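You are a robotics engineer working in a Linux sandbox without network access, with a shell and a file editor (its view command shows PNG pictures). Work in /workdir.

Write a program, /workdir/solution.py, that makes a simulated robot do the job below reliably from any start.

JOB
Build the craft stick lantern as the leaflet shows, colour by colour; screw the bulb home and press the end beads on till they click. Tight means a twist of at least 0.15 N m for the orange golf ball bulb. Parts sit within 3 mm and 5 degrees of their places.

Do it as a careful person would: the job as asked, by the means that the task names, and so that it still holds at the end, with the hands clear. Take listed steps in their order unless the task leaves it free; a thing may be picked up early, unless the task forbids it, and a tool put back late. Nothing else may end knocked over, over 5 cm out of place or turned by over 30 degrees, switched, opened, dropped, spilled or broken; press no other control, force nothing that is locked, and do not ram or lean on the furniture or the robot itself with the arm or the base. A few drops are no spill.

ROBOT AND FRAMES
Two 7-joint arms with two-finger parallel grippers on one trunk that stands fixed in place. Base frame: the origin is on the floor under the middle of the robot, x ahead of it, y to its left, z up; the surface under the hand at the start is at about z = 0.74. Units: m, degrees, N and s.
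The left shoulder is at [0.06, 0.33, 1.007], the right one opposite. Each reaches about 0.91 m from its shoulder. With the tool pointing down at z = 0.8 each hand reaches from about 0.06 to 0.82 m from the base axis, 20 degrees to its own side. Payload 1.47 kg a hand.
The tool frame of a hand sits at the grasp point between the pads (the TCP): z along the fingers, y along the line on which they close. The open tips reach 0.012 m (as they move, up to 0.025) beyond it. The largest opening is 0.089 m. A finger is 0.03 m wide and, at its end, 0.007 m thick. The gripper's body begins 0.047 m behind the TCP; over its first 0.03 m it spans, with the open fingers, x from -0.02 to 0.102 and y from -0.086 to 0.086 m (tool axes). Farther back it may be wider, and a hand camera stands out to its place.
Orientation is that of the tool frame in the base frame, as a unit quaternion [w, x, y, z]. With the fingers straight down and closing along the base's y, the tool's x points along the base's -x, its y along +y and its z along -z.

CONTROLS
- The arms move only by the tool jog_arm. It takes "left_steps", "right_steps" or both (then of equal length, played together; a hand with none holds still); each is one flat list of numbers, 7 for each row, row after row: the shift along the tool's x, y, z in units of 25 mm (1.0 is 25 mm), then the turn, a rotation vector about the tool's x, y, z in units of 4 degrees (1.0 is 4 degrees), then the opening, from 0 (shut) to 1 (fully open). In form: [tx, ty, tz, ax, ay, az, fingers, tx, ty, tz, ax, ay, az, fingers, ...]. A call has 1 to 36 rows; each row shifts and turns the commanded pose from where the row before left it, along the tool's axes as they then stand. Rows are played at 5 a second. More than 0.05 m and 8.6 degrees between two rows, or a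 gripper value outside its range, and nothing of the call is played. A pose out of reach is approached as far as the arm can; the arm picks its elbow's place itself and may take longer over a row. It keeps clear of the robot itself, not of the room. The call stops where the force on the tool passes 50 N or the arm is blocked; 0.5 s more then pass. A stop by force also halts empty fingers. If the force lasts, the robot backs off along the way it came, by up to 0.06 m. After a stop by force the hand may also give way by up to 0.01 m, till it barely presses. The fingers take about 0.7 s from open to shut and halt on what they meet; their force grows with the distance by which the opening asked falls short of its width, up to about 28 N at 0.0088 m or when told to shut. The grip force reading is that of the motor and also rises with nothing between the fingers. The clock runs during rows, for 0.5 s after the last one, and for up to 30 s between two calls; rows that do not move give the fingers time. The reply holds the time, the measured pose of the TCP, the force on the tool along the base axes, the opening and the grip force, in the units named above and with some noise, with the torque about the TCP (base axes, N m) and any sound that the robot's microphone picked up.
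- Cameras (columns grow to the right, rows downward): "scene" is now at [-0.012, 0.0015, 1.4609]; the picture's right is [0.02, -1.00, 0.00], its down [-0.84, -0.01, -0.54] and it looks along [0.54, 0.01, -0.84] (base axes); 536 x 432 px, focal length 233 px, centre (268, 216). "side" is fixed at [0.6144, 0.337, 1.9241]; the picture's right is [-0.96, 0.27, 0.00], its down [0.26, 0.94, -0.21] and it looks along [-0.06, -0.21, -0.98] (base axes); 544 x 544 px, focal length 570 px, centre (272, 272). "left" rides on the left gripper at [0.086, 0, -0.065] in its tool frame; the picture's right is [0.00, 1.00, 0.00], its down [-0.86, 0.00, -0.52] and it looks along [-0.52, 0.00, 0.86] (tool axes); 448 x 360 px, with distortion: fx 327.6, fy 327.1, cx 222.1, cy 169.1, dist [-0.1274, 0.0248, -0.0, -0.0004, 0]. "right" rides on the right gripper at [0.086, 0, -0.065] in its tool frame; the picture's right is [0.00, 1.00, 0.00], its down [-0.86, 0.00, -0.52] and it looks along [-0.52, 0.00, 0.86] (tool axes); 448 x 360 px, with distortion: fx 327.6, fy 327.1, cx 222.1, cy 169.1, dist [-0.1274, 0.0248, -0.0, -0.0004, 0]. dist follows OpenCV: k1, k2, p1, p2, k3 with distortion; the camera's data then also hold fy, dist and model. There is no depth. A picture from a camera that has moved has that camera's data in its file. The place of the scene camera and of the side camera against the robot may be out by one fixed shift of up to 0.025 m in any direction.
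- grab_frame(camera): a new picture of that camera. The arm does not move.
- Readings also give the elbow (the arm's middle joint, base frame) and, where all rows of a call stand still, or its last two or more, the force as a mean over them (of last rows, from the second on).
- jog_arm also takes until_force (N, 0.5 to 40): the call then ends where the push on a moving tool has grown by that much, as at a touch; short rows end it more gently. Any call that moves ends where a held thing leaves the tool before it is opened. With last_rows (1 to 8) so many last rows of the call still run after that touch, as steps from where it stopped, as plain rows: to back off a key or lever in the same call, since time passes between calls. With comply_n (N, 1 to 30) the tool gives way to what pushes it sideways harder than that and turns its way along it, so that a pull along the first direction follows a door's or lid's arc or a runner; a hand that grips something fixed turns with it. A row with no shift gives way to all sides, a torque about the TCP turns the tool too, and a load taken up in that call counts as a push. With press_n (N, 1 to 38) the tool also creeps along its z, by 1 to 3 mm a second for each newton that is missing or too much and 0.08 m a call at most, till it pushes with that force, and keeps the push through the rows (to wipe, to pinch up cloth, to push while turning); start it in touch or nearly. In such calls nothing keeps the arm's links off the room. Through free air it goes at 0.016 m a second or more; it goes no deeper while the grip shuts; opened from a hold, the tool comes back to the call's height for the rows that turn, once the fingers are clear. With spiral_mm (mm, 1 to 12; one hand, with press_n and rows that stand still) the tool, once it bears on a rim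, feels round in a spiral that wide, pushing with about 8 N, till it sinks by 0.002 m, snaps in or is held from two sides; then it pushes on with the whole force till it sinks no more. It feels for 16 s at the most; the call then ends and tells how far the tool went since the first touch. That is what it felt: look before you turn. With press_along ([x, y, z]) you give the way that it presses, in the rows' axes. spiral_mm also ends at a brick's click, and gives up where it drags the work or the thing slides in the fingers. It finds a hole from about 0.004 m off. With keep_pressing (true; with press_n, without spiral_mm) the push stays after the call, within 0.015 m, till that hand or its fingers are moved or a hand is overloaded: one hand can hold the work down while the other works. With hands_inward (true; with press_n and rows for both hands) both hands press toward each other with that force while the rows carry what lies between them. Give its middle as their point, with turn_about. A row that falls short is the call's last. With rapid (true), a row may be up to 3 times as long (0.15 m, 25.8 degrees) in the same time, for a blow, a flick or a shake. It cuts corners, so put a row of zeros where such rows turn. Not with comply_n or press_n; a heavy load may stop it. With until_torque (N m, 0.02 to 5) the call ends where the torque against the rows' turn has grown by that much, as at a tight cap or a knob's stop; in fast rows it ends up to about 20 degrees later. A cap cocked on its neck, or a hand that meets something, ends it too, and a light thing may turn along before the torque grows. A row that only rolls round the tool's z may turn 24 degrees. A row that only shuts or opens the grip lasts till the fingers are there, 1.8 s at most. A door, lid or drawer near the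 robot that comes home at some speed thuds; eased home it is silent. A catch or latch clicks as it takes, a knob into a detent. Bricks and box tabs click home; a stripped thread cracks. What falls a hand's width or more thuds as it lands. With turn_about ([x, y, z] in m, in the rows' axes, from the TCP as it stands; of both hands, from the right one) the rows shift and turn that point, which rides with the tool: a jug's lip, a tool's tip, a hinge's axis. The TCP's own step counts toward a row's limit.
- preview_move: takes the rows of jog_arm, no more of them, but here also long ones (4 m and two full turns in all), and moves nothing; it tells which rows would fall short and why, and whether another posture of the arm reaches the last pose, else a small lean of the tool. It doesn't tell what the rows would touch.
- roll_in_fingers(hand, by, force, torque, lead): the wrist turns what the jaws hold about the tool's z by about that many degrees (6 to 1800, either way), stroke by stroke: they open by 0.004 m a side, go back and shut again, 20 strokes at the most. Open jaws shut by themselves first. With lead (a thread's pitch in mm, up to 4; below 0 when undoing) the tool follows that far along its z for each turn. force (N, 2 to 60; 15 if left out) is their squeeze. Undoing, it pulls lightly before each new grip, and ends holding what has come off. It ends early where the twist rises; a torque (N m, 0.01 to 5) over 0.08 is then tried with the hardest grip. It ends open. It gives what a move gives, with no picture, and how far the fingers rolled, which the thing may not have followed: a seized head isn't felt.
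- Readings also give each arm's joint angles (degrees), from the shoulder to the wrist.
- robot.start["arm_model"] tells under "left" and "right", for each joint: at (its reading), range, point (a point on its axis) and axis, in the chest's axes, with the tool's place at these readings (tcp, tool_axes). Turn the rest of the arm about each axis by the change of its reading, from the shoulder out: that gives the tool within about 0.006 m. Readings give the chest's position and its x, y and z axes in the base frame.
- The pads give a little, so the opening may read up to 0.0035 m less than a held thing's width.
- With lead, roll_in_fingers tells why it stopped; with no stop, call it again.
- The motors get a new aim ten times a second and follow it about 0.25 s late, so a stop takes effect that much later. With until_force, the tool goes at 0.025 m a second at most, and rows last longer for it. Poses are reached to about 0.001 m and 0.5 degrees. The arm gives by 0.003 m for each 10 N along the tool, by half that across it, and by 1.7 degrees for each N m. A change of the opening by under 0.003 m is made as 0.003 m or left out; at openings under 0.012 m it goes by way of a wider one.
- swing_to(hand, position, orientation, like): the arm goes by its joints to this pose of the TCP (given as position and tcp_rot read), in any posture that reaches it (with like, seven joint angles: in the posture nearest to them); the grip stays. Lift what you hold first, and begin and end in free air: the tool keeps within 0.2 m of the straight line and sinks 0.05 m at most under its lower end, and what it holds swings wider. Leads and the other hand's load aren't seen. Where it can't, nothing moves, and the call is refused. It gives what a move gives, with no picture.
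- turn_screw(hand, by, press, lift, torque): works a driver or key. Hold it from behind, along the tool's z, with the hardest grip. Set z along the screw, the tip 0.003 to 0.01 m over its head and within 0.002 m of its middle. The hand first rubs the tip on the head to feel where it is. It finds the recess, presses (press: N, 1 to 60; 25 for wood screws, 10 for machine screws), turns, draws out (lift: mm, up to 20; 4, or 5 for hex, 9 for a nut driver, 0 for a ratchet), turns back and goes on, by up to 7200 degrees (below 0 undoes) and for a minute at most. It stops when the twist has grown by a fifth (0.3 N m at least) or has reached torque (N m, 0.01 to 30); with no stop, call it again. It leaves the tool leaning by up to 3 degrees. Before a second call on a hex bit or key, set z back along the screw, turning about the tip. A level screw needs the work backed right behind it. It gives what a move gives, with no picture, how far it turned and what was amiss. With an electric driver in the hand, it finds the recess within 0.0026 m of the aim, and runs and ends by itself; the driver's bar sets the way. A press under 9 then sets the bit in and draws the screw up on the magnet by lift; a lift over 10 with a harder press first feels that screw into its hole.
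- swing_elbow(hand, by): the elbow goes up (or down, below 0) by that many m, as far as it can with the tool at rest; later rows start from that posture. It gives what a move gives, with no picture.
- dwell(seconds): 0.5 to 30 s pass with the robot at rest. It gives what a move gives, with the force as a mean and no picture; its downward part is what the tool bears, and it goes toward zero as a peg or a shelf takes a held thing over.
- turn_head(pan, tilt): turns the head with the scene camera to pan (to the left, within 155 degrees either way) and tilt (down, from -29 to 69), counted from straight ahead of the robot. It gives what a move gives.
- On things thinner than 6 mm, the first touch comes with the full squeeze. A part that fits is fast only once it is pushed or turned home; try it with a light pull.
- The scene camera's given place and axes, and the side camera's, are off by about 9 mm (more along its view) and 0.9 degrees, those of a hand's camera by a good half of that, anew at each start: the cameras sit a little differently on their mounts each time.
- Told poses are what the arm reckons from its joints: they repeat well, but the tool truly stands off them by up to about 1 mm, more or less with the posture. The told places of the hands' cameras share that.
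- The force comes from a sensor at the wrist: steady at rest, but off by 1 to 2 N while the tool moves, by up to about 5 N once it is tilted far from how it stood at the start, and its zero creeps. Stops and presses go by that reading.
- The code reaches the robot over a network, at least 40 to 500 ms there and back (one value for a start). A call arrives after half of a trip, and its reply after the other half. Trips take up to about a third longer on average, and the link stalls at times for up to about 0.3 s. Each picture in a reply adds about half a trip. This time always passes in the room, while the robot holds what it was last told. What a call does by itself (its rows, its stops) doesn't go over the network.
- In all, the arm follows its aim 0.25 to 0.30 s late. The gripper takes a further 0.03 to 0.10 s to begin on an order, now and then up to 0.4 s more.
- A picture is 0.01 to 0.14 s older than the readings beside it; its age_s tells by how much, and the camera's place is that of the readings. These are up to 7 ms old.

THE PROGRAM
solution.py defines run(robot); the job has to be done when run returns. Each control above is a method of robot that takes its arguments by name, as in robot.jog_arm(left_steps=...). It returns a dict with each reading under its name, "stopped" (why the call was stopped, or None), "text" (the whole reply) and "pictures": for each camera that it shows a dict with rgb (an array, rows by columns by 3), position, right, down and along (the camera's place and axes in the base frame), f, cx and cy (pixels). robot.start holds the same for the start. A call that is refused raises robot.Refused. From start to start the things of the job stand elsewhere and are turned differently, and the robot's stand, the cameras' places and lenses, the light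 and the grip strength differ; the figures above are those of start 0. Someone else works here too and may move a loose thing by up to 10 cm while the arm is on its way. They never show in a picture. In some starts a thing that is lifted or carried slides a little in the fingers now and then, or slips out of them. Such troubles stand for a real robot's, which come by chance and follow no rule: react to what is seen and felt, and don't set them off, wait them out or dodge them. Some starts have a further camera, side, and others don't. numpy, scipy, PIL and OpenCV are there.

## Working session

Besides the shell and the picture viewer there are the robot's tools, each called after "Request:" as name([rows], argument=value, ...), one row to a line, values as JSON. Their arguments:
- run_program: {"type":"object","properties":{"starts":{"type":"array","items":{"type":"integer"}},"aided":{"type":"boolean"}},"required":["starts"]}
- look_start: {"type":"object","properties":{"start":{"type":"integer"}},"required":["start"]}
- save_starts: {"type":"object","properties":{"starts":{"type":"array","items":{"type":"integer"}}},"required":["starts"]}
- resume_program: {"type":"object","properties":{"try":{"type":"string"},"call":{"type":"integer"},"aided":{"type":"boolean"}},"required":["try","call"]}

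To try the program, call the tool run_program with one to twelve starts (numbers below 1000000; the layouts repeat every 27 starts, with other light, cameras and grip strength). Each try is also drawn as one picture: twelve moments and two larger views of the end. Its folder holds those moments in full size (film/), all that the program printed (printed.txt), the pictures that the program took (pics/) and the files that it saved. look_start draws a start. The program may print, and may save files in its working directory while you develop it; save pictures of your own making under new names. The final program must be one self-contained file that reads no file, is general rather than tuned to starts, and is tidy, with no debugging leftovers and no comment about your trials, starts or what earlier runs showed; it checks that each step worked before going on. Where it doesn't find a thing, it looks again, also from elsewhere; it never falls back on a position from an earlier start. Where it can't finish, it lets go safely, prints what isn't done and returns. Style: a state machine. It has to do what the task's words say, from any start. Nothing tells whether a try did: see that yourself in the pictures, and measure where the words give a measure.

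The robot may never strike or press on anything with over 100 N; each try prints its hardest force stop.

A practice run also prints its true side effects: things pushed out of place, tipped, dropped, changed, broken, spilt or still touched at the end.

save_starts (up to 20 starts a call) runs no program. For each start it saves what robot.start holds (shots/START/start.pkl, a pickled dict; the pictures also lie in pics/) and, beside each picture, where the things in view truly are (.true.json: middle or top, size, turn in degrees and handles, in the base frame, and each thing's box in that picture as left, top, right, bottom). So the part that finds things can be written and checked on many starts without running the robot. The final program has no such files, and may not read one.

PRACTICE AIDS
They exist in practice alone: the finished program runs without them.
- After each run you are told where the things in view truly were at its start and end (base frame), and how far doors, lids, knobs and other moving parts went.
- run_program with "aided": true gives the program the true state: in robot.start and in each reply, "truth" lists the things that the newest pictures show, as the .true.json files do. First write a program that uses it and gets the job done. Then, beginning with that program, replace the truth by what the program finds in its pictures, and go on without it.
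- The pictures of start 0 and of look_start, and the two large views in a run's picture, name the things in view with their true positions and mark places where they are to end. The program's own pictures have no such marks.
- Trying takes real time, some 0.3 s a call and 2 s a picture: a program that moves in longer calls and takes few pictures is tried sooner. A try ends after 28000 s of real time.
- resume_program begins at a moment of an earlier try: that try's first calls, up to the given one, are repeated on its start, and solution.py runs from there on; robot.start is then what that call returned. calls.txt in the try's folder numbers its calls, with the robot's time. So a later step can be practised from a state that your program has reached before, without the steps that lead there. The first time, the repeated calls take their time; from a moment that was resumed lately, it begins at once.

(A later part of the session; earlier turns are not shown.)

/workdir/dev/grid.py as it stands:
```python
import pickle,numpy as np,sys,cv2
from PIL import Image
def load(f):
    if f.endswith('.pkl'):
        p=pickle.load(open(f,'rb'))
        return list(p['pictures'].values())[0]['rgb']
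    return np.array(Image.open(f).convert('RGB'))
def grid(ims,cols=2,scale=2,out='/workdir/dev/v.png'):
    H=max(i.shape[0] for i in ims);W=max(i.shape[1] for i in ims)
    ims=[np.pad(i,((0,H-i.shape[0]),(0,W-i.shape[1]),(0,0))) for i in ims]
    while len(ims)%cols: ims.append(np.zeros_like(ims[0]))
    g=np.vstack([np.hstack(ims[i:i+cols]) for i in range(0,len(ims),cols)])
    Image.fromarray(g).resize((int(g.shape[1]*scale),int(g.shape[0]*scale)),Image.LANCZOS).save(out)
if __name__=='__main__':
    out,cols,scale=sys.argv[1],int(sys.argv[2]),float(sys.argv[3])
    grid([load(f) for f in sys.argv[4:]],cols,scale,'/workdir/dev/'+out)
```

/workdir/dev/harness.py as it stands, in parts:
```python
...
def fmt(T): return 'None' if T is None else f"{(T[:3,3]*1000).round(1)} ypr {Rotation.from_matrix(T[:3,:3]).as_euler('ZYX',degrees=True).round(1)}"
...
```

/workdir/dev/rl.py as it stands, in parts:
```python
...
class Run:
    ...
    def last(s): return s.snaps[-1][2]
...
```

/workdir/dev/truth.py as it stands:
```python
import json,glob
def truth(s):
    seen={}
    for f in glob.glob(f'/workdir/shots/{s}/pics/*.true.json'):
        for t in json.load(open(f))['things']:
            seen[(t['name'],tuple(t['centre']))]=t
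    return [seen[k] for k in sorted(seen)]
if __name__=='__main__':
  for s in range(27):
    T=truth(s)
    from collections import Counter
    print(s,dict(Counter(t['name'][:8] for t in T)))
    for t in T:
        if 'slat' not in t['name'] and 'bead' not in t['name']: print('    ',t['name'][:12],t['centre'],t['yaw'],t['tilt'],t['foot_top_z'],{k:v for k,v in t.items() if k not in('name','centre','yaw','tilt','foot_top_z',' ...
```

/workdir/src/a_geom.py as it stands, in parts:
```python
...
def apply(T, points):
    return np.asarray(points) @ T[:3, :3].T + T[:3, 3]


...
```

```bash
cd /workdir && cat src/a_geom.py src/b_arm.py; cat dev/harness.py dev/build.sh dev/rl.py dev/tr.sh
```

```text
import re
from collections import namedtuple
from copy import copy
from functools import lru_cache
from itertools import product

import cv2
import numpy as np
from scipy import ndimage
from scipy.optimize import least_squares
from scipy.spatial import cKDTree
from scipy.spatial.transform import Rotation

# ---------------------------------------------------------------- poses (4 x 4 matrices, m and degrees)

UP = np.array([0.0, 0.0, 1.0])


def pose(p=(0, 0, 0), R=None):
    T = np.eye(4)
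    T[:3, 3] = p
    if R is not None:
        T[:3, :3] = R
    return T


def shift(x=0.0, y=0.0, z=0.0):
    return pose((x, y, z))


def turn(axis, degrees):
    return pose(R=Rotation.from_euler(axis, degrees, degrees=True).as_matrix())


def twist(v):
    """The pose for a shift v[:3] and a rotation vector v[3:] (radians)."""
    return pose(v[:3], cv2.Rodrigues(np.asarray(v[3:], float))[0])


def inv(T):
    return pose(-T[:3, :3].T @ T[:3, 3], T[:3, :3].T)


def apply(T, points):
    return np.asarray(points) @ T[:3, :3].T + T[:3, 3]


def rotvec(T):
    return Rotation.from_matrix(T[:3, :3]).as_rotvec()


def apart(A, B):
    """Distance and angle between two poses."""
    return norm(A[:3, 3] - B[:3, 3]), np.degrees(norm(rotvec(inv(A) @ B)))


def norm(v):
    return np.linalg.norm(v, axis=-1)


def unit(v):
    return v / np.maximum(norm(v), 1e-12)[..., None]


def heading(v):
    return np.degrees(np.arctan2(v[1], v[0]))


def wrap(degrees, period=360):
    return (degrees + period / 2) % period - period / 2


def frame_from(p, z, x):
    """The pose at p whose z axis is z and whose x axis is as near to x as can be."""
    z = unit(np.asarray(z, float))
    x = unit(x - z * np.dot(x, z))
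    return pose(p, np.column_stack([x, np.cross(z, x), z]))


def hand_down(p, yaw, pitch=0.0, roll=0.0):
    """Fingers down with the camera on the side of heading yaw; pitch swings the fingers to that side."""
    return pose(p) @ turn("z", yaw) @ turn("x", 180) @ turn("y", pitch) @ turn("x", roll)


# ---------------------------------------------------------------- the arms

MAX_GAP = 0.089


class Trouble(Exception):
    """A step did not work; the state machine decides what follows."""


class OutOfReach(Trouble):
    """No pose or path was found; nothing has moved."""


class Kinematics:
    """Finds elbow-up postures of one arm for many tool poses at once."""

    def __init__(self, model, chest):
        self.at = np.radians(model["at"])
        self.range = np.array(model["range"], float)
        self.points = apply(chest, model["point"])
        self.axes = unit(np.array(model["axis"]) @ chest[:3, :3].T)
        self.tool = chest @ pose(model["tcp"], np.array(model["tool_axes"]).T)
        self.crosses = [np.cross(np.eye(3), axis) for axis in self.axes]
        self.shoulder = self.points[0]

    def forward(self, q):
        """Tool poses, and the joints' points and axes, for postures q (n x 7, radians)."""
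        R, t = np.tile(np.eye(3), (len(q), 1, 1)), np.zeros((len(q), 3))
        points, axes = [], []
        for j, K in enumerate(self.crosses):
            points.append(R @ self.points[j] + t)
            axes.append(R @ self.axes[j])
            a = (q[:, j] - self.at[j])[:, None, None]
            R = R @ (np.eye(3) + np.sin(a) * K + (1 - np.cos(a)) * (K @ K))
            t = points[-1] - R @ self.points[j]
        T = np.tile(np.eye(4), (len(q), 1, 1))
        T[:, :3, :3], T[:, :3, 3] = R, t
        return T @ self.tool, np.stack(points, 1), np.stack(axes, 1)

    def forearm(self, q):
        """Points along the middle of the forearm and the wrist, for postures in degrees."""
        tool, points, _ = self.forward(np.radians(q))
        joints = [points[:, 3], points[:, 5], tool[:, :3, 3] - 0.25 * tool[:, :3, 2]]
        return np.concatenate([np.linspace(a, b, 8, axis=1) for a, b in zip(joints, joints[1:])], 1)

    def solve(self, poses):
        """Postures (degrees) for the poses, and how awkward each is (infinite if out of reach)."""
        T = np.array(poses).reshape(-1, 4, 4)
        wrist = T[:, :3, 3] - 0.25 * T[:, :3, 2] - self.shoulder
        q, cost = np.zeros((len(T), 7)), np.full(len(T), np.inf)
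        near = (norm(wrist) > 0.15) & (norm(wrist) < 0.75)
        if near.any():
            q[near], cost[near] = self.converge(T[near], wrist[near])
        return q, cost

    def converge(self, T, wrist):
        q = np.tile(np.radians([0, 15, 0, 100, 0, 55, 0]), (len(T), 1))
        q[:, 0] = np.arctan2(wrist[:, 1], wrist[:, 0]) * np.sign(self.axes[0, 2])
        tool, _, axes = self.forward(q)
        q[:, 6] = np.arctan2(np.sum(np.cross(tool[:, :3, 0], T[:, :3, 0]) * axes[:, 6], 1),
                             np.sum(tool[:, :3, 0] * T[:, :3, 0], 1))
        straight = np.array([0, 0, 1.0, 0, 0.35, 0, 0])
        for i in range(20):
            tool, points, axes = self.forward(q)
            p = tool[:, :3, 3]
            spin = np.cross(tool[:, :3, :3], T[:, :3, :3], axis=1).sum(2) / 2
            error = np.hstack([T[:, :3, 3] - p, 0.3 * spin])
            J = np.concatenate([np.cross(axes, p[:, None] - points), 0.3 * axes], 2)
            pull = straight * (2e-3 if i < 10 else 2e-5)
            H = J @ J.transpose(0, 2, 1) + np.diag(pull + (2e-3 if i < 10 else 1e-4))
            step = np.linalg.solve(H, J @ error[..., None] - (pull * q)[..., None])[..., 0]
            q += step / np.maximum(1, np.abs(step).max(1, keepdims=True) / 0.4)
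            q[:, 3] = np.clip(q[:, 3], np.radians(20), np.radians(170))
        q = np.degrees(q)
        q[:, 6] = wrap(q[:, 6])
        margin = np.minimum(q - self.range[:, 0], self.range[:, 1] - q).min(1)
        ok = (np.abs(tool - T).max((1, 2)) < 0.003) & (margin > 12)
        ok &= (q[:, 3] > 32) & (q[:, 3] < 152) & (np.abs(q[:, 4]) < 130)
        cost = (np.maximum(0, 55 - q[:, 3]) / 15) ** 2 + (np.maximum(0, q[:, 3] - 138) / 10) ** 2
        cost += (np.maximum(0, np.abs(q[:, 6]) - 110) / 40) ** 2 + (q[:, 2] / 40) ** 2 + (q[:, 4] / 90) ** 2
        cost += (np.maximum(0, 18 - np.abs(q[:, 5])) / 18) ** 2
        return q, np.where(ok, cost, np.inf)


class Arm:
    """One arm: keeps its commanded pose and turns poses into rows."""

    def __init__(self, robot, name):
        start = robot.start
        self.robot, self.name = robot, name
        self.side = 1 if name == "left" else -1
        chest = pose(start["chest position"], np.array(start["chest axes"]).T)
        self.kin = Kinematics(start["arm_model"][name], chest)
        self.reply = start
        self.aim = self.tool
        self.opening = MAX_GAP
        self.mount_error = np.eye(4)
        self.parked = False
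        self.held = self.grasp = None     # the part in the fingers, in the tool's axes, and how it was taken
        self.clicked = False
        self.barred = []                  # poses that the arm did not get to

    def read(self, what):
        return np.array(self.reply[f"{self.name}_{what}"], float)

    @property
    def tool(self):
        w, x, y, z = self.read("tcp_rot")
        return pose(self.read("position"), Rotation.from_quat([x, y, z, w]).as_matrix())

    @property
    def joints(self):
        return self.read("joint angles")

    @property
    def gap(self):
        return float(self.read("finger_gap"))

    @property
    def downward(self):
        """Straight down, in the tool's axes."""
        return (-self.aim[2, :3]).tolist()

    def call(self, control, **arguments):
        try:
            self.reply = getattr(self.robot, control)(**arguments)
        except self.robot.Refused as refusal:
            raise Trouble(f"{control} was refused: {refusal}")
        self.clicked |= bool(re.search(r"heard:.*(snap|click)", self.reply["text"]))
        return self.reply

    def rows_to(self, A, B, step, angle):
        distance, degrees = apart(A, B)
        n = max(1, int(np.ceil(max(distance / step, degrees / angle) - 1e-6)))
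        spin = rotvec(inv(A) @ B) / n
        along = A[:3, :3].T @ (B[:3, 3] - A[:3, 3]) / n
        rows = []
        for _ in range(n):
            rows.append([*(along / 0.025), *(np.degrees(spin) / 4), self.opening / MAX_GAP])
            along = cv2.Rodrigues(spin)[0].T @ along
        return rows

    def move(self, *poses, step=0.03, angle=8.0, opening=None, rest=0, **options):
        """Go straight through the poses; False if the arm was stopped or fell short."""
        if opening is not None:
            self.opening = float(np.clip(opening, 0, MAX_GAP))
        rows, path = [], [self.aim]
        for T in poses:
            rows += self.rows_to(path[-1], T, step, angle)
            path.append(T)
        rows += [[0] * 6 + [self.opening / MAX_GAP]] * rest
        for i in range(0, len(rows), 36):
            steps = [float(v) for row in rows[i:i + 36] for v in row]
            if self.call("jog_arm", **{self.name + "_steps": steps}, **options)["stopped"]:
                break
        distance, degrees = apart(self.tool, path[-1])
        arrived = not self.reply["stopped"] and distance < 0.006 and degrees < 2.5
        self.aim = path[-1] if arrived and "press_n" not in options else self.halted_at(path)
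        return arrived

    def can_follow(self, poses):
        steps = [float(v) for A, B in zip([self.aim, *poses], poses) for v in self.rows_to(A, B, 1, 180)[0]]
        return "fall short" not in self.robot.preview_move(**{self.name + "_steps": steps})["text"]

    def halted_at(self, path):
        """The commanded pose after a halt: on the path, as far along it as the tool got."""
        tool = self.tool
        for A, B in list(zip(path, path[1:]))[-1:]:
            line = B[:3, 3] - A[:3, 3]
            if norm(line) > 0.002 and apart(A, B)[1] < 0.1:
                T = pose(A[:3, 3] + unit(line) * np.dot(unit(line), tool[:3, 3] - A[:3, 3]), A[:3, :3])
                if apart(T, tool)[0] < 0.002:
                    return T
        return tool

    def go(self, T, **options):
        """A straight move that has to arrive; a second try makes up for an aim that a push had shifted."""
        if np.all(np.less(apart(self.aim, T), (1e-5, 1e-3))) or self.move(T, **options):
            return
        if self.reply["stopped"] or not self.move(T, **options):
            self.barred.append(T)
            raise Trouble(f"the {self.name} hand did not get through: {self.reply['stopped'] or 'out of reach'}")

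    def nudge(self, by):
        """Shifts the commanded pose a little, however far the tool itself follows."""
        goal = pose(by) @ self.aim
        self.move(goal, rest=2)
        self.aim = self.tool if self.reply["stopped"] else goal

    def settle(self):
        self.move(rest=1)
        if np.any(np.greater(apart(self.aim, self.tool), (0.0015, 0.9))) and norm(self.read("contact_force")) < 6:
            self.aim = self.tool

    def grip(self, opening):
        if abs(opening - self.opening) > 1e-4:
            self.move(opening=opening, rest=1)

    def swing(self, goal, posture):
        """Goes by the joints, in legs so short that the arm keeps its sort of posture."""
        legs = int(np.abs(posture - self.joints).max() / 100) + 1
        postures = np.linspace(self.joints, posture, 1 + 8 * legs)
        tools = [*self.kin.forward(np.radians(postures[:-1]))[0], goal]
        for k in range(8, len(tools), 8):
            x, y, z, w = Rotation.from_matrix(tools[k][:3, :3]).as_quat().tolist()
            try:
                self.call("swing_to", hand=self.name, position=tools[k][:3, 3].tolist(), orientation=[w, x, y, z],
                          like=postures[k].tolist())
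            except Trouble:
                if self.can_follow(tools[k - 7:k + 1]):
                    self.move(*tools[k - 7:k + 1])
            self.aim = tools[k]
            if self.reply["stopped"] or apart(self.tool, self.aim)[0] > 0.01:
                self.aim = self.tool
                self.barred.append(goal)
                raise Trouble(f"the {self.name} arm did not get through: {self.reply['stopped'] or 'out of reach'}")


import pickle, time, zlib, os, functools, traceback
np.set_printoptions(precision=4, suppress=True, linewidth=170)
def fmt(T): return 'None' if T is None else f"{(T[:3,3]*1000).round(1)} ypr {Rotation.from_matrix(T[:3,:3]).as_euler('ZYX',degrees=True).round(1)}"
def report(f):
    if f.seen < 10: return 'unseen'
    names=np.array([p.colour for p in f.pieces])
    return f'sc {f.score:.2f} '+' '.join(f"{c}:{(names==c).sum()}/{f.good[names==c].mean():.2f}" for c in sorted(set(names)))
class Spy:
    def __init__(s, robot):
        s._r = robot; s.start = robot.start; s.Refused = robot.Refused; s.n = 0; s.t = 0; s.log = open('trace.txt', 'w'); s.truth = robot.start.get('truth'); s.pics = {}
    def say(s, *a): print(*a, file=s.log, flush=True)
    def __getattr__(s, name):
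        f = getattr(s._r, name)
        def g(**kw):
            s.n += 1
            try: r = f(**kw)
            except s._r.Refused as e:
                s.say(s.n, name, 'REFUSED', e); raise
            h = kw.get('hand') or ('left' if 'left_steps' in kw else 'right' if 'right_steps' in kw else None)
            opts = ' '.join(f"{k[:5]}={len(v) // 7 if k.endswith('steps') else v}" for k, v in kw.items() if k not in ('like', 'position', 'orientation', 'hand', 'press_along'))
            line = f'{s.n} {name[:5]} {opts}'
            if h and 'time_s' in r:
                s.t = r['time_s']; w,x,y,z = r[h+'_tcp_rot']; M = Rotation.from_quat([x,y,z,w]).as_matrix()
                line += f" t={s.t} {h[0]} p{r[h+'_position']} z{M[:,2].round(2)} F{r[h+'_contact_force']} T{r[h+'_wrist_torque']} g {r[h+'_finger_gap']} J{np.round(r[h+'_joint angles']).astype(int)}"
            if r.get('stopped'): line += ' STOP ' + str(r['stopped'])
            extra = [l for l in r['text'].split('\n') if not l.startswith(('time_s', 'left_', 'right_', 'chest', 'head', 'taken', 'left joints', 'right joints', 'stopped'))]
            if extra: line += ' | ' + ' | '.join(extra)
            s.say(line)
            if 'truth' in r: s.truth = r['truth']
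            return r
        return g
def snapshot(job):
    w = job.world; P = lambda p: None if p is None else (p.kind.name, p.pose)
    return dict(world=dict(table=w.table, leaflet=w.leaflet, base=w.base, surveyed=w.surveyed), built=[P(p) for p in w.built], parts=[P(p) for p in w.parts],
        votes=zlib.compress(w.votes.astype(np.float16).tobytes(), 1), steps=[(k.name, list(pl)) for k, pl in job.steps],
        arms=[dict({k: getattr(a, k) for k in ('aim', 'opening', 'mount_error', 'parked', 'clicked')}, reply={k: v for k, v in a.reply.items() if k not in ('pictures', 'truth')}, held=P(a.held), grasp=a.grasp and tuple(a.grasp)) for a in job.crew.arms],
        arm=job.arm and job.arm.name, part=P(job.part), index=w.parts.index(job.part) if job.part in w.parts else None, job=dict(place=job.place, tries=job.tries, failed=list(job.failed)))
def restore(job, d):
    K = {k.name: k for k in KINDS}; P = lambda p: None if p is None else Part(K[p[0]], p[1]); w = job.world
    vars(w).update(d['world']); w.built = [P(p) for p in d['built']]; w.parts = [P(p) for p in d['parts']]
    w.votes = np.frombuffer(zlib.decompress(d['votes']), np.float16).reshape(w.votes.shape).astype(np.float32)
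    job.steps = [(K[k], pl) for k, pl in d['steps']]; vars(job).update(d['job'])
    for a, e in zip(job.crew.arms, d['arms']):
        vars(a).update(e); a.held = P(e['held']); a.grasp = e['grasp'] and Grasp(*(e['grasp'] + (0.004,))[:5])
        if a.name == d['arm']: job.arm = a
    job.part = P(d['part']) if d['index'] is None else w.parts[d['index']]
STATES = 'survey choose search inspect pick make_room clear_away drag route set_down lay_aside hand_over mount find_lantern check push_down screw press_bead done recover stop'.split()
def torture(spy):
    what, n = TORTURE; left = [n]; rng = np.random.default_rng(int(abs(spy.start['right_position'][0] * 1e4 + spy.start['pictures']['scene']['position'][0] * 1e6)) + n)
    survey, choose, mount = Job.survey, Job.choose, Job.mount; last = [None]
    def survey2(job):
        nxt = survey(job); w = what if isinstance(what, str) else what[rng.integers(len(what))]
        odd = [p for p in job.world.parts if isinstance(p.kind, Slat) and p.pose[2, 2] < 0.9]
        if w == 'slat': job.steps = [(odd[0].kind if odd else list(SLATS.values())[rng.integers(3)], job.steps[1][1][:1])]
        else: job.steps = [s for s in job.steps if s[0].name == w]
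        print('torture', job.kind.name)
        return nxt
    def choose2(job):
        parts = [p for p in job.world.parts if job.steps and p.kind is job.kind]
        if not parts: return choose(job)
        job.in_the_way = False
        job.part = min(parts, key=lambda p: p.pose[2, 2] if last[0] is None else norm(p.middle - last[0]))
        return job.inspect
    def mount2(job):
        if not left[0]: return mount(job) if isinstance(job.kind, Slat) else job.stop
        left[0] -= 1; arm = job.arm; t = Terrain(job.world); b = job.world.base[:3, 3]
        for _ in range(500):
            p = np.array([rng.uniform(0.42, 0.74), b[1] + rng.uniform(-0.33, 0.38), rng.uniform(0.82, 0.87)])
            T = hand_down(p, rng.uniform(0, 360), rng.uniform(0, 35), rng.uniform(-50, 50))
            if (norm((p - b)[:2]) > 0.19 or NEAR) and t.sunk(apply(T, job.crew.cloud(arm)), 0.025) < -0.02 and strain(t, arm, [0], T[None])[0] < 2: break
        job.crew.travel(arm, T); job.part = arm.held.moved(arm.tool); last[0] = job.part.middle
        job.crew.let_go(arm, 0.07); job.tries = 0; job.failed = []; job.routes = None
        print(f'[{spy.n}] drop', last[0].round(2))
        return job.recover
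    pick = Job.pick; drags = [2]
    def pick2(job):
        if drags[0] and isinstance(job.kind, Slat) and job.part.pose[2, 2] > 0.95:
            drags[0] -= 1; print(f'[{spy.n}] forced drag'); return job.drag
        return pick(job)
    for name, f in (('pick', pick2), ('survey', survey2), ('choose', choose2), ('mount', mount2)): f.__name__ = name; setattr(Job, name, f)
def run(robot):
    spy = Spy(robot); snaps = []; shots = {}
    if RESUME:
        old = pickle.load(open(RESUME[0], 'rb')); spy.start = dict(old['start']); spy.n = RESUME[1]
    def wrap_state(name):
        f = getattr(Job, name)
        @functools.wraps(f)
        def g(job):
            snaps.append((spy.n, name, snapshot(job)))
            spy.say('==', name, job.steps[0][0].name if job.steps else '', 'call', spy.n, 't', spy.t, 'tries', job.tries)
            t0 = time.process_time()
            try: nxt = f(job)
            except Trouble as e: spy.say('!!', name, e); raise
            if name == 'survey': spy.say('  base', fmt(job.world.base), [fmt(a.mount_error) for a in job.crew.arms], [(p.kind.name[:3], round(float(p.pose[2, 2]), 1)) for p in job.world.parts if p.pose[2, 2] < 0.9], len(job.world.parts))
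            if name == 'inspect': spy.say('  part', fmt(job.part.pose), 'axis', job.part.pose[:3, 2].round(2))
            if name == 'route': spy.say('  choice', round(job.choice.cost, 1), fmt(job.choice.tool))
            if name in ("set_down", "clear_away", "drag", "hand_over", "search", 'lay_aside', 'find_lantern', 'push_down') and VERBOSE: print(f'[{spy.n}] {name}', job.kind.name)
            if name == 'done' and STOP_AFTER and len(job.world.built) >= STOP_AFTER: return None
            return nxt
        setattr(Job, name, g)
    if TORTURE: torture(spy)
    for name in STATES: wrap_state(name)
    def after(cls, name, tell):
        f = getattr(cls, name)
        def g(*a, **k):
            r = f(*a, **k); tell(r, *a); return r
        setattr(cls, name, g)
    after(Crew, 'look', lambda r, c, arm: shots.__setitem__(spy.n, (arm.name, arm.tool[:3, 3], arm.gap, spy.truth)))
    after(Crew, 'look_in_hand', lambda r, c, arm: spy.say('  held', fmt(arm.held.pose), 'world', fmt(r.tool @ arm.held.pose), 'rel', fmt(inv(c.world.base) @ r.tool @ arm.held.pose)))
    after(World, 'fit_base', lambda r, w, *a: len(a) == 2 and spy.say('  base', r and fmt(r.pose), r and report(r)))
    after(World, 'fit_mounted', lambda r, w, sh, k, place: spy.say('  seat', r is not None and fmt(inv(place) @ r)))
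    after(Routes, 'pick', lambda c, r, part, *a: spy.say('  pickplan', part.middle.round(3), round(c.cost, 1), c.arm and c.arm.name, c.grasp and c.grasp.exact, c.tool is not None and c.tool[:3, 2].round(2)))
    after(Job, 'try_twist', lambda r, *a: spy.say('  twist', r))
    job = Job(spy)
    if RESUME:
        n, name, d = [s for s in old['snaps'] if s[0] == RESUME[1] and s[1] == RESUME[2]][0]
        restore(job, d); job.survey = getattr(job, name)
    try: job.run()
    except Exception:
        spy.say(traceback.format_exc()); print(traceback.format_exc()[-700:])
    finally:
        pickle.dump(dict(snaps=snaps, shots=shots, start={k: v for k, v in spy.start.items() if k != 'pictures'}), open('snaps.pkl', 'wb'))
        print('calls', spy.n, 'time', spy.t, 'built', len(job.world.built))
#!/bin/bash
# usage: build.sh [python assignments]
cd /workdir
{ cat src/*.py; echo; echo "RESUME=None; STOP_AFTER=0; TORTURE=None; NEAR=False; VERBOSE=1"; echo "$1"; cat dev/harness.py; } > solution.py
python -c "import ast;ast.parse(open('solution.py').read())" && python -m pyflakes solution.py 2>/dev/null | grep -v redefinition | head
# helpers to reload a run
from lib import *
class Run:
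    def __init__(s, name):
        s.name = name; d = pickle.load(open(f'/workdir/runs/{name}/snaps.pkl','rb')); s.snaps=d['snaps']; s.shots=d['shots']; s.start=d['start']
        s.K={k.name:k for k in KINDS}
        fs=sorted((f.split('/')[-1][:-4] for f in glob.glob(f'/workdir/runs/{name}/pics/*.png')),key=lambda f:int(f.split('_')[0])); fs=[f for f in fs if not f.startswith('000')]
        if len(fs)!=len(s.shots): print('pics',len(fs),'shots',len(s.shots))
        s.files=dict(zip(sorted(s.shots)[::-1],fs[::-1]))
    def snap(s, call, state=None):
        c=[x for x in s.snaps if x[0]<=call and (state is None or x[1]==state)]
        return c[-1][2]
    def last(s): return s.snaps[-1][2]
    def shot(s, n, M=None):
        arm,tcp,gap,_=s.shots[n]
        if M is None: M=s.last()['arms'][0 if arm=='left' else 1]['mount_error']
        f=s.files[n]
        return Shot(loadpic(s.name,f),tcp,gap,M)
    def part(s,p): return None if p is None else Part(s.K[p[0]],p[1])
    def job(s, call, state=None):
        import zlib
        d=s.snap(call,state); r=R(); r.start=s.start; r.Refused=Exception; job=Job(r); P=s.part; w=job.world
        vars(w).update(d['world']); w.built = [P(p) for p in d['built']]; w.parts = [P(p) for p in d['parts']]
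        w.votes = np.frombuffer(zlib.decompress(d['votes']), np.float16).reshape(w.votes.shape).astype(np.float32)
        job.steps = [(s.K[k], pl) for k, pl in d['steps']]; vars(job).update(d['job'])
        for a, e in zip(job.crew.arms, d['arms']):
            vars(a).update(e); a.held = P(e['held']); a.grasp = e['grasp'] and Grasp(*(e['grasp'] + (0.004,))[:5])
            if a.name == d['arm']: job.arm = a
        job.part = P(d['part']) if d['index'] is None else w.parts[d['index']]
        return job
def save(ims,cols=2,path='/workdir/dev/v.png'):
    h=max(i.shape[0] for i in ims);w=max(i.shape[1] for i in ims); rows=(len(ims)+cols-1)//cols
    out=np.zeros((rows*h,cols*w,3),np.uint8)
    for k,i in enumerate(ims): out[k//cols*h:k//cols*h+i.shape[0],k%cols*w:k%cols*w+i.shape[1]]=i
    cv2.imwrite(path,out[...,::-1])
def fitview(sh,pieces,f,scale=3,crop=True):
    im=cv2.resize(sh.rgb.astype(np.uint8),None,fx=scale,fy=scale,interpolation=cv2.INTER_CUBIC)
    m=cv2.resize(sh.hidden.astype(np.uint8),None,fx=scale,fy=scale,interpolation=0); im[(m-cv2.erode(m,np.ones((3,3))))>0]=(255,0,255)
    _,P,n,t,b,o=f.match(sh,pieces,2)
    if not len(P): return im
    uv=sh.project(apply(f.pose,P)); miss=np.sum((uv-t)*n,1)
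    for u,mi,be in zip(uv,miss,b):
        c=(0,255,255) if abs(mi)<1.2 and be>0.12 else (255,0,0) if be>0.12 else (255,255,0)
        cv2.circle(im,tuple(np.round(((u+0.5)*scale-0.5)*16).astype(int)),16,c,-1,cv2.LINE_AA,4)
    if crop:
        lo=np.maximum((uv.min(0)-20)*scale,0).astype(int); hi=((uv.max(0)+20)*scale).astype(int); im=im[lo[1]:hi[1],lo[0]:hi[0]]
    return im
#!/bin/bash
# tr.sh run fromcall tocall
awk -v a=$2 -v b=$3 '/^[0-9]+ /{n=$1} n>=a && n<=b' /workdir/runs/$1/trace.txt | grep -v 'grab_' | sed -E 's/ J\[[^]]*\]//; s/jog_a //' | cut -c1-${4:-210}
```

```bash
cd /workdir && cat dev/lib.py dev/ed.py; ls dev; cat dev/wv2.py
```

```text
import glob,pickle,sys,json
sys.path.insert(0,'/workdir/dev')
for f in sorted(glob.glob('/workdir/src/*.py')): exec(compile(open(f).read(),f,'exec'))
np.set_printoptions(precision=4,suppress=True,linewidth=170)
from grid import grid
from truth import truth
def loadlog(run): return {e['name']:e for e in pickle.load(open(f'/workdir/runs/{run}/log.pkl','rb'))}
def loadpic(run,name):
    from PIL import Image
    p=json.load(open(f'/workdir/runs/{run}/pics/{name}.json')); p['rgb']=np.array(Image.open(f'/workdir/runs/{run}/pics/{name}.png').convert('RGB')); return p
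def overlay(sh,items,scale=3,box=None):
    im=cv2.resize(sh.rgb.astype(np.uint8),None,fx=scale,fy=scale,interpolation=cv2.INTER_CUBIC)
    m=cv2.resize(sh.hidden.astype(np.uint8),None,fx=scale,fy=scale,interpolation=0)
    im[(m-cv2.erode(m,np.ones((3,3))))>0]=(255,0,255)
    allp=[]
    for pieces,T in items:
        P,n,o=sh.edges(pieces,T)
        if not len(P): continue
        uv=sh.project(apply(T,P)); allp.append(uv)
        for u in uv: cv2.circle(im,tuple(np.round(((u+0.5)*scale-0.5)*16).astype(int)),12,(0,255,255),-1,cv2.LINE_AA,4)
    if box and allp:
        a=np.vstack(allp);c=((a.min(0)+a.max(0))/2*scale).astype(int); im=np.pad(im,((box,box),(box,box),(0,0))); im=im[c[1]:c[1]+2*box,c[0]:c[0]+2*box]
    return im
def report(f):
    if f.seen<10: return 'unseen'
    names=np.array([p.colour for p in f.pieces])
    return ' '.join(f"{c}:{(names==c).sum()}/{f.good[names==c].mean():.2f}/{-np.median(f.misses[(names==c)&f.good]) if (f.good&(names==c)).any() else 0:+.2f}" for c in sorted(set(names)))
def fmt(T): return f"{(T[:3,3]*1000).round(1)} ypr {Rotation.from_matrix(T[:3,:3]).as_euler('ZYX',degrees=True).round(2)}"
mounts=pickle.load(open('/workdir/dev/mounts.pkl','rb'))
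def mk(e,M): return Shot(e['pic'],e['tool'][:3,3],e['gap'],M)
def world_from(s,verbose=True):
    import time
    L=loadlog(f'015_start{s}'); S={k:mk(e,mounts[s,e['hand']]) for k,e in L.items()}
    w=World(); w.leaflet=find_leaflet([S['leaf0'],S['leaf1']],0.74)
    w.base=w.find_base(S['rightbase']).pose
    t0=time.time()
    for k in S:
        if k[-1] in '0123' and k[:-1] in ('left','right') or k in('rightbase','rightframe'): w.observe(S[k])
    if verbose: print(s,'observe',round(time.time()-t0,1),[(p.kind.name[:3],round(float(p.pose[2,2]),1)) for p in w.parts if p.pose[2,2]<0.95],len(w.parts))
    return w
def show(t,spots=()):
    h=np.clip((t.height-0.73)/0.06,0,1)*255
    im=np.dstack([h]*3).astype(np.uint8); im[t.other]=(255,0,0); im[~t.seen&(t.height<=t.floor),2]=120
    for p in spots: cv2.circle(im,tuple(((p[:2]-ORIGIN)/CELL).astype(int)[::-1]),4,(0,255,0),-1)
    return im[::-1,::-1][80:470,40:-20].copy()
class R: pass
def arms_of(s):
    r=R(); r.start=pickle.load(open(f'/workdir/shots/{s}/start.pkl','rb')); return [Arm(r,h) for h in ('left','right')]
def desc(c):
    if c.tool is None: return 'none'
    return f"{c.cost:.1f} {c.arm.name} p{c.tool[:3,3].round(3)} z{c.tool[:3,2].round(2)} x{c.tool[:3,0].round(2)} ex={c.grasp.exact}"
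import time
def sub(f,a,b,n=1):
    f='/workdir/src/'+f if '/' not in f else f
    s=open(f).read(); assert s.count(a)>=1,(f,a); open(f,'w').write(s.replace(a,b) if n==0 else s.replace(a,b,n))
def between(f,a,b,new):
    f='/workdir/src/'+f if '/' not in f else f
    s=open(f).read(); i=s.index(a); j=s.index(b,i) if b else len(s); open(f,'w').write(s[:i]+new+s[j:])
base.py
build.sh
dbg.py
e1.py
e2.py
e3.py
e4.py
e5.py
ed.py
exp1.py
exp2.py
exp3.py
exp4.py
exp5.py
exp6.py
exp7.py
exp8.py
grid.py
harness.py
leaf.py
lib.py
mounts.pkl
mounts2.pkl
rl.py
s0.pkl
sheet.py
sheet0.png
sheet1.png
sheet2.png
showlog.py
t1.py
t10.py
t11.py
t12.py
t13.py
t14.py
t15.py
t16.py
t17.py
t18.py
t19.py
t2.py
t20.py
t21.py
t22.py
t23.py
t24.py
t25.py
t26.py
t27.py
t28.py
t29.py
t3.py
t30.py
t31.py
t32.py
t33.py
t4.py
t40.py
t41.py
t42.py
t43.py
t44.py
t45.py
t46.py
t47.py
t48.py
t49.py
t5.py
t6.py
t7.py
t8.py
t9.py
terr19.png
terr20.png
tr.sh
truth.py
v.png
v2.png
v3.png
world1.pkl
world23.pkl
world26.pkl
world9.pkl
world_view.py
wv2.py
from rl import *
ims=[]
for spec in sys.argv[1:]:
    name,calls=spec.split(':'); r=Run(name)
    for c in map(int,calls.split(',')):
        n=[x for x in sorted(r.shots) if x<=c][-1]
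        nxt=[s for s in r.snaps if s[0]>=n]; d=(nxt[0] if nxt else r.snaps[-1])[2]
        parts=[r.part(p) for p in d['parts']]
        sh=r.shot(n); im=overlay(sh,[(p.kind.model,p.pose) for p in parts],1); cv2.putText(im,name[-2:]+' '+str(n),(4,18),0,0.6,(255,255,255),2); ims.append(im)
save(ims,4)
```

```bash
cd /workdir && cat runs/024_start42/printed.txt | uniq -c | head -30; grep -n -E '^(==|!!|  pickplan|  part)' runs/024_start42/trace.txt | awk -F'call ' '{print}' | tail -120 | head -75 | cut -c1-170
```

```text
      1 mount: the right arm did not get through: stopped (right hand): the held thing left the tool; the commanded pose is now the measured one
      1 [624] search bead
      1 [774] find_lantern bead
      1 [782] find_lantern bead
      1 [790] find_lantern bead
      1 [798] find_lantern bead
     25 inspect: no hand can get there
      1 Not done: 1 x bead.
      1 calls 888 time 1644.3 built 17
1110:  part [ 759.8 -250.9  740.9] ypr [-0.  0. -0.] axis [0. 0. 1.]
1111:== pick bead call 752 t 1413.9 tries 0
1112:  pickplan [ 0.76  -0.251  0.75 ] 0.7 right True [ 0.12  0.12 -0.98]
1127:== route bead call 765 t 1433.9 tries 0
1129:== mount bead call 765 t 1433.9 tries 0
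1136:== find_lantern bead call 769 t 1441.5 tries 0
1142:== route bead call 774 t 1452.2 tries 1
1144:== mount bead call 774 t 1452.2 tries 1
1151:== find_lantern bead call 778 t 1460.3 tries 1
1156:== route bead call 782 t 1468.1 tries 2
1158:== mount bead call 782 t 1468.1 tries 2
1165:== find_lantern bead call 786 t 1478.2 tries 2
1170:== route bead call 790 t 1486.6 tries 3
1172:== mount bead call 790 t 1486.6 tries 3
1179:== find_lantern bead call 794 t 1496.1 tries 3
1184:== route bead call 798 t 1504.1 tries 4
1186:== mount bead call 798 t 1504.1 tries 4
1210:== check bead call 815 t 1536.1 tries 4
1221:== press_bead bead call 821 t 1544.8 tries 4
1237:== done bead call 836 t 1573.9 tries 4
1238:== choose bead call 836 t 1573.9 tries 0
1239:== inspect bead call 836 t 1573.9 tries 0
1240:!! inspect no hand can get there
1241:== recover bead call 836 t 1573.9 tries 1
1245:== choose bead call 839 t 1577.5 tries 1
1246:== inspect bead call 839 t 1577.5 tries 1
1247:!! inspect no hand can get there
1248:== recover bead call 839 t 1577.5 tries 2
1252:== choose bead call 842 t 1581.3 tries 2
1253:== inspect bead call 842 t 1581.3 tries 2
1254:!! inspect no hand can get there
1255:== recover bead call 842 t 1581.3 tries 3
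1258:== choose bead call 844 t 1583.9 tries 3
1259:== inspect bead call 844 t 1583.9 tries 3
1260:!! inspect no hand can get there
1261:== recover bead call 844 t 1583.9 tries 4
1264:== choose bead call 846 t 1586.4 tries 4
1265:== inspect bead call 846 t 1586.4 tries 4
1266:!! inspect no hand can get there
1267:== recover bead call 846 t 1586.4 tries 5
1270:== choose bead call 848 t 1588.9 tries 5
1271:== inspect bead call 848 t 1588.9 tries 5
1272:!! inspect no hand can get there
1273:== recover bead call 848 t 1588.9 tries 6
1276:== choose bead call 850 t 1591.4 tries 6
1277:== inspect bead call 850 t 1591.4 tries 6
1278:!! inspect no hand can get there
1279:== recover bead call 850 t 1591.4 tries 7
1282:== choose bead call 852 t 1593.9 tries 7
1283:== inspect bead call 852 t 1593.9 tries 7
1284:!! inspect no hand can get there
1285:== recover bead call 852 t 1593.9 tries 8
1288:== choose bead call 854 t 1596.4 tries 8
1289:== inspect bead call 854 t 1596.4 tries 8
1290:!! inspect no hand can get there
1291:== recover bead call 854 t 1596.4 tries 9
1294:== choose bead call 856 t 1598.9 tries 9
1295:== inspect bead call 856 t 1598.9 tries 9
1296:!! inspect no hand can get there
1297:== recover bead call 856 t 1598.9 tries 10
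1300:== choose bead call 858 t 1601.3 tries 10
1301:== inspect bead call 858 t 1601.3 tries 10
1302:!! inspect no hand can get there
1303:== recover bead call 858 t 1601.3 tries 11
1306:== choose bead call 860 t 1603.8 tries 11
1307:== inspect bead call 860 t 1603.8 tries 11
1308:!! inspect no hand can get there
1309:== recover bead call 860 t 1603.8 tries 12
1312:== choose bead call 862 t 1606.2 tries 12
1313:== inspect bead call 862 t 1606.2 tries 12
1314:!! inspect no hand can get there
1315:== recover bead call 862 t 1606.2 tries 13
1318:== choose bead call 864 t 1608.8 tries 13
1319:== inspect bead call 864 t 1608.8 tries 13
1320:!! inspect no hand can get there
```

```bash
cd /workdir/dev && cat > t51.py <<'EOF'
from rl import *
r=Run('024_start42')
prev=None
for n,name,d in r.snaps:
    b=[tuple(apply(p[1],(0,0,0.009)).round(3))+(round(p[1][2,2],1),) for p in d['parts'] if p[0]=='bead']
    b=[tuple(map(float,x)) for x in b]
    key=[tuple(np.round(x[:2],2)) for x in b]
    if key!=prev: print(n,name,b)
    prev=key
print(fmt(r.last()['world']['base']), r.last()['world']['leaflet'][0][:3,3], r.last()['world']['leaflet'][1:])
EOF
python t51.py; ./tr.sh 024_start42 612 626 170; ls ../runs/024_start42 ../runs/024_start42/film
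```

```text
0 survey []
49 choose [(0.685, -0.483, 0.755, 1.0), (0.732, -0.373, 0.756, 1.0), (0.728, -0.339, 0.756, 1.0), (0.759, -0.252, 0.75, 1.0), (0.657, -0.67, 0.753, -0.0)]
59 pick [(0.685, -0.48, 0.757, 1.0), (0.732, -0.372, 0.757, 1.0), (0.729, -0.339, 0.757, 1.0), (0.76, -0.252, 0.75, 1.0)]
360 pick [(0.685, -0.48, 0.757, 1.0), (0.732, -0.375, 0.757, 1.0), (0.729, -0.341, 0.757, 1.0), (0.76, -0.252, 0.75, 1.0)]
398 pick [(0.684, -0.48, 0.758, 1.0), (0.732, -0.373, 0.757, 1.0), (0.728, -0.34, 0.757, 1.0), (0.76, -0.251, 0.749, 1.0)]
607 route [(0.685, -0.48, 0.759, 1.0), (0.728, -0.34, 0.757, 1.0), (0.76, -0.251, 0.75, 1.0)]
646 route [(0.728, -0.34, 0.758, 1.0), (0.76, -0.25, 0.75, 1.0)]
691 pick [(0.728, -0.34, 0.757, 1.0), (0.76, -0.251, 0.75, 1.0), (0.979, 0.007, 0.754, 0.0)]
705 route [(0.76, -0.251, 0.75, 1.0), (0.979, 0.007, 0.754, 0.0)]
765 route [(0.979, 0.007, 0.754, 0.0)]
[552.9 -48.1 739.9] ypr [137.6   -0.01  -0.02] [ 0.792  -0.3814  0.74  ] (np.float64(0.43152319276235607), np.float64(0.31791561458444334))
== search bead call 612 t 1182.4 tries 1
613 swing  t=1185.3 r p[0.6998, -0.1442, 0.9983] z[ 0.08  0.17 -0.98] F[0.2, -0.4, -0.4] T[0.09, 0.03, 0.03] g 0.0699
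614 right=1 t=1186.5 r p[0.6998, -0.1446, 0.9979] z[ 0.08  0.17 -0.98] F[0.4, -0.6, -0.7] T[0.1, 0.07, 0.04] g 0.0699
616 swing  t=1189.7 r p[0.6362, -0.3213, 0.9967] z[ 0.13  0.26 -0.96] F[0.0, -0.9, 0.2] T[0.13, 0.03, 0.03] g 0.0699
617 right=1 t=1191.0 r p[0.6363, -0.321, 0.9965] z[ 0.13  0.26 -0.96] F[0.1, -0.6, -0.3] T[0.1, 0.04, 0.03] g 0.0699
619 swing  t=1194.4 r p[0.58, 0.0008, 0.9981] z[-0.    0.19 -0.98] F[0.3, -1.3, 0.2] T[0.2, 0.05, 0.0] g 0.0699
620 right=1 t=1195.5 r p[0.5798, 0.0004, 0.9982] z[-0.    0.19 -0.98] F[-0.1, -0.4, 0.1] T[0.07, 0.01, 0.01] g 0.0699
622 swing  t=1198.7 r p[0.7535, -0.2619, 0.9974] z[ 0.18  0.24 -0.95] F[0.4, -1.2, 0.2] T[0.18, 0.07, 0.05] g 0.0699
623 right=1 t=1199.9 r p[0.7535, -0.2622, 0.9963] z[ 0.17  0.24 -0.96] F[0.3, -0.6, 0.4] T[0.08, 0.07, 0.04] g 0.0699
== choose bead call 624 t 1199.9 tries 1
  pickplan [ 0.684 -0.479  0.757] 0.0 right True [ 0. -0. -1.]
  pickplan [ 0.728 -0.339  0.756] 0.0 right True [ 0. -0. -1.]
  pickplan [ 0.76 -0.25  0.75] 0.4 right True [ 0.12  0.12 -0.98]
== inspect bead call 624 t 1199.9 tries 1
625 swing  t=1203.8 r p[0.6777, -0.5172, 0.8546] z[ 0.19  0.4  -0.89] F[-0.4, -0.7, -0.1] T[0.1, -0.01, 0.03] g 0.0699
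626 right=1 t=1205.0 r p[0.6785, -0.5165, 0.8553] z[ 0.19  0.4  -0.9 ] F[0.1, -0.6, 0.0] T[0.08, 0.04, 0.06] g 0.0699
../runs/024_start42:
calls.txt
film
film.png
pics
printed.txt
snaps.pkl
solution.py
trace.txt

../runs/024_start42/film:
00_0s.png
01_36s.png
02_77s.png
03_165s.png
04_288s.png
05_401s.png
06_558s.png
07_767s.png
08_1012s.png
09_1250s.png
10_1460s.png
11_1644s.png
```

```bash
cd /workdir/dev && ./tr.sh 024_start42 600 612 230; python wv2.py 024_start42:689,691,615,621,612,618,624,888
```

```text
600 right=1 t=1164.6 r p[0.7319, -0.373, 0.8149] z[ 0.  0. -1.] F[0.8, -0.3, 0.8] T[0.03, 0.14, 0.02] g 0.0308
601 right=8 until=4 t=1167.2 r p[0.7315, -0.3733, 0.7768] z[ 0.  0. -1.] F[0.3, -0.3, 0.1] T[0.04, 0.06, 0.02] g 0.0308
602 right=1 t=1168.4 r p[0.7316, -0.3732, 0.7771] z[ 0.  0. -1.] F[0.6, -0.4, 0.2] T[0.05, 0.11, 0.02] g 0.0308
604 right=1 t=1170.7 r p[0.7316, -0.3733, 0.7771] z[ 0.  0. -1.] F[0.7, -0.3, 0.2] T[0.03, 0.13, 0.01] g 0.0184
605 right=5 t=1172.7 r p[0.7317, -0.3735, 0.8266] z[ 0.  0. -1.] F[0.7, -0.4, -0.1] T[0.05, 0.13, 0.01] g 0.0184
606 right=1 t=1173.8 r p[0.7317, -0.3734, 0.8264] z[ 0.  0. -1.] F[0.7, -0.5, -0.2] T[0.07, 0.12, 0.01] g 0.0184
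  held [ 1.6 -0.1 29.6] ypr [  -0.2   -1.6 -179.9] world [ 731.3 -371.9  796.8] ypr [105.1   1.6  -0.1] rel [-349.8  114.4   56.5] ypr [-32.1   1.6  -0.1]
== route bead call 607 t 1173.8 tries 0
  choice 0.0 [635.  -48.3 904.9] ypr [ 32.   -1.7 179.9]
== mount bead call 607 t 1173.8 tries 0
608 swing  t=1177.9 r p[0.6729, -0.1896, 0.9312] z[ 0.02  0.   -1.  ] F[0.6, -0.6, -0.4] T[0.09, 0.1, 0.01] g 0.0 STOP stopped (right hand): the held thing left the tool; the commanded pose is now the measured one | heard: thud
!! mount the right arm did not get through: stopped (right hand): the held thing left the tool; the commanded pose is now the measured one
== recover bead call 608 t 1177.9 tries 1
609 right=1 t=1179.5 r p[0.673, -0.1897, 0.9311] z[ 0.02  0.   -1.  ] F[0.6, -0.6, -0.4] T[0.08, 0.1, 0.01] g 0.0269
610 right=1 t=1181.2 r p[0.673, -0.1897, 0.9311] z[ 0.02  0.   -1.  ] F[0.2, -0.4, -0.2] T[0.06, 0.05, 0.01] g 0.0699
611 right=1 t=1182.4 r p[0.673, -0.1897, 0.9311] z[ 0.02  0.   -1.  ] F[0.8, -0.4, -0.1] T[0.06, 0.14, 0.01] g 0.0699
== search bead call 612 t 1182.4 tries 1
```

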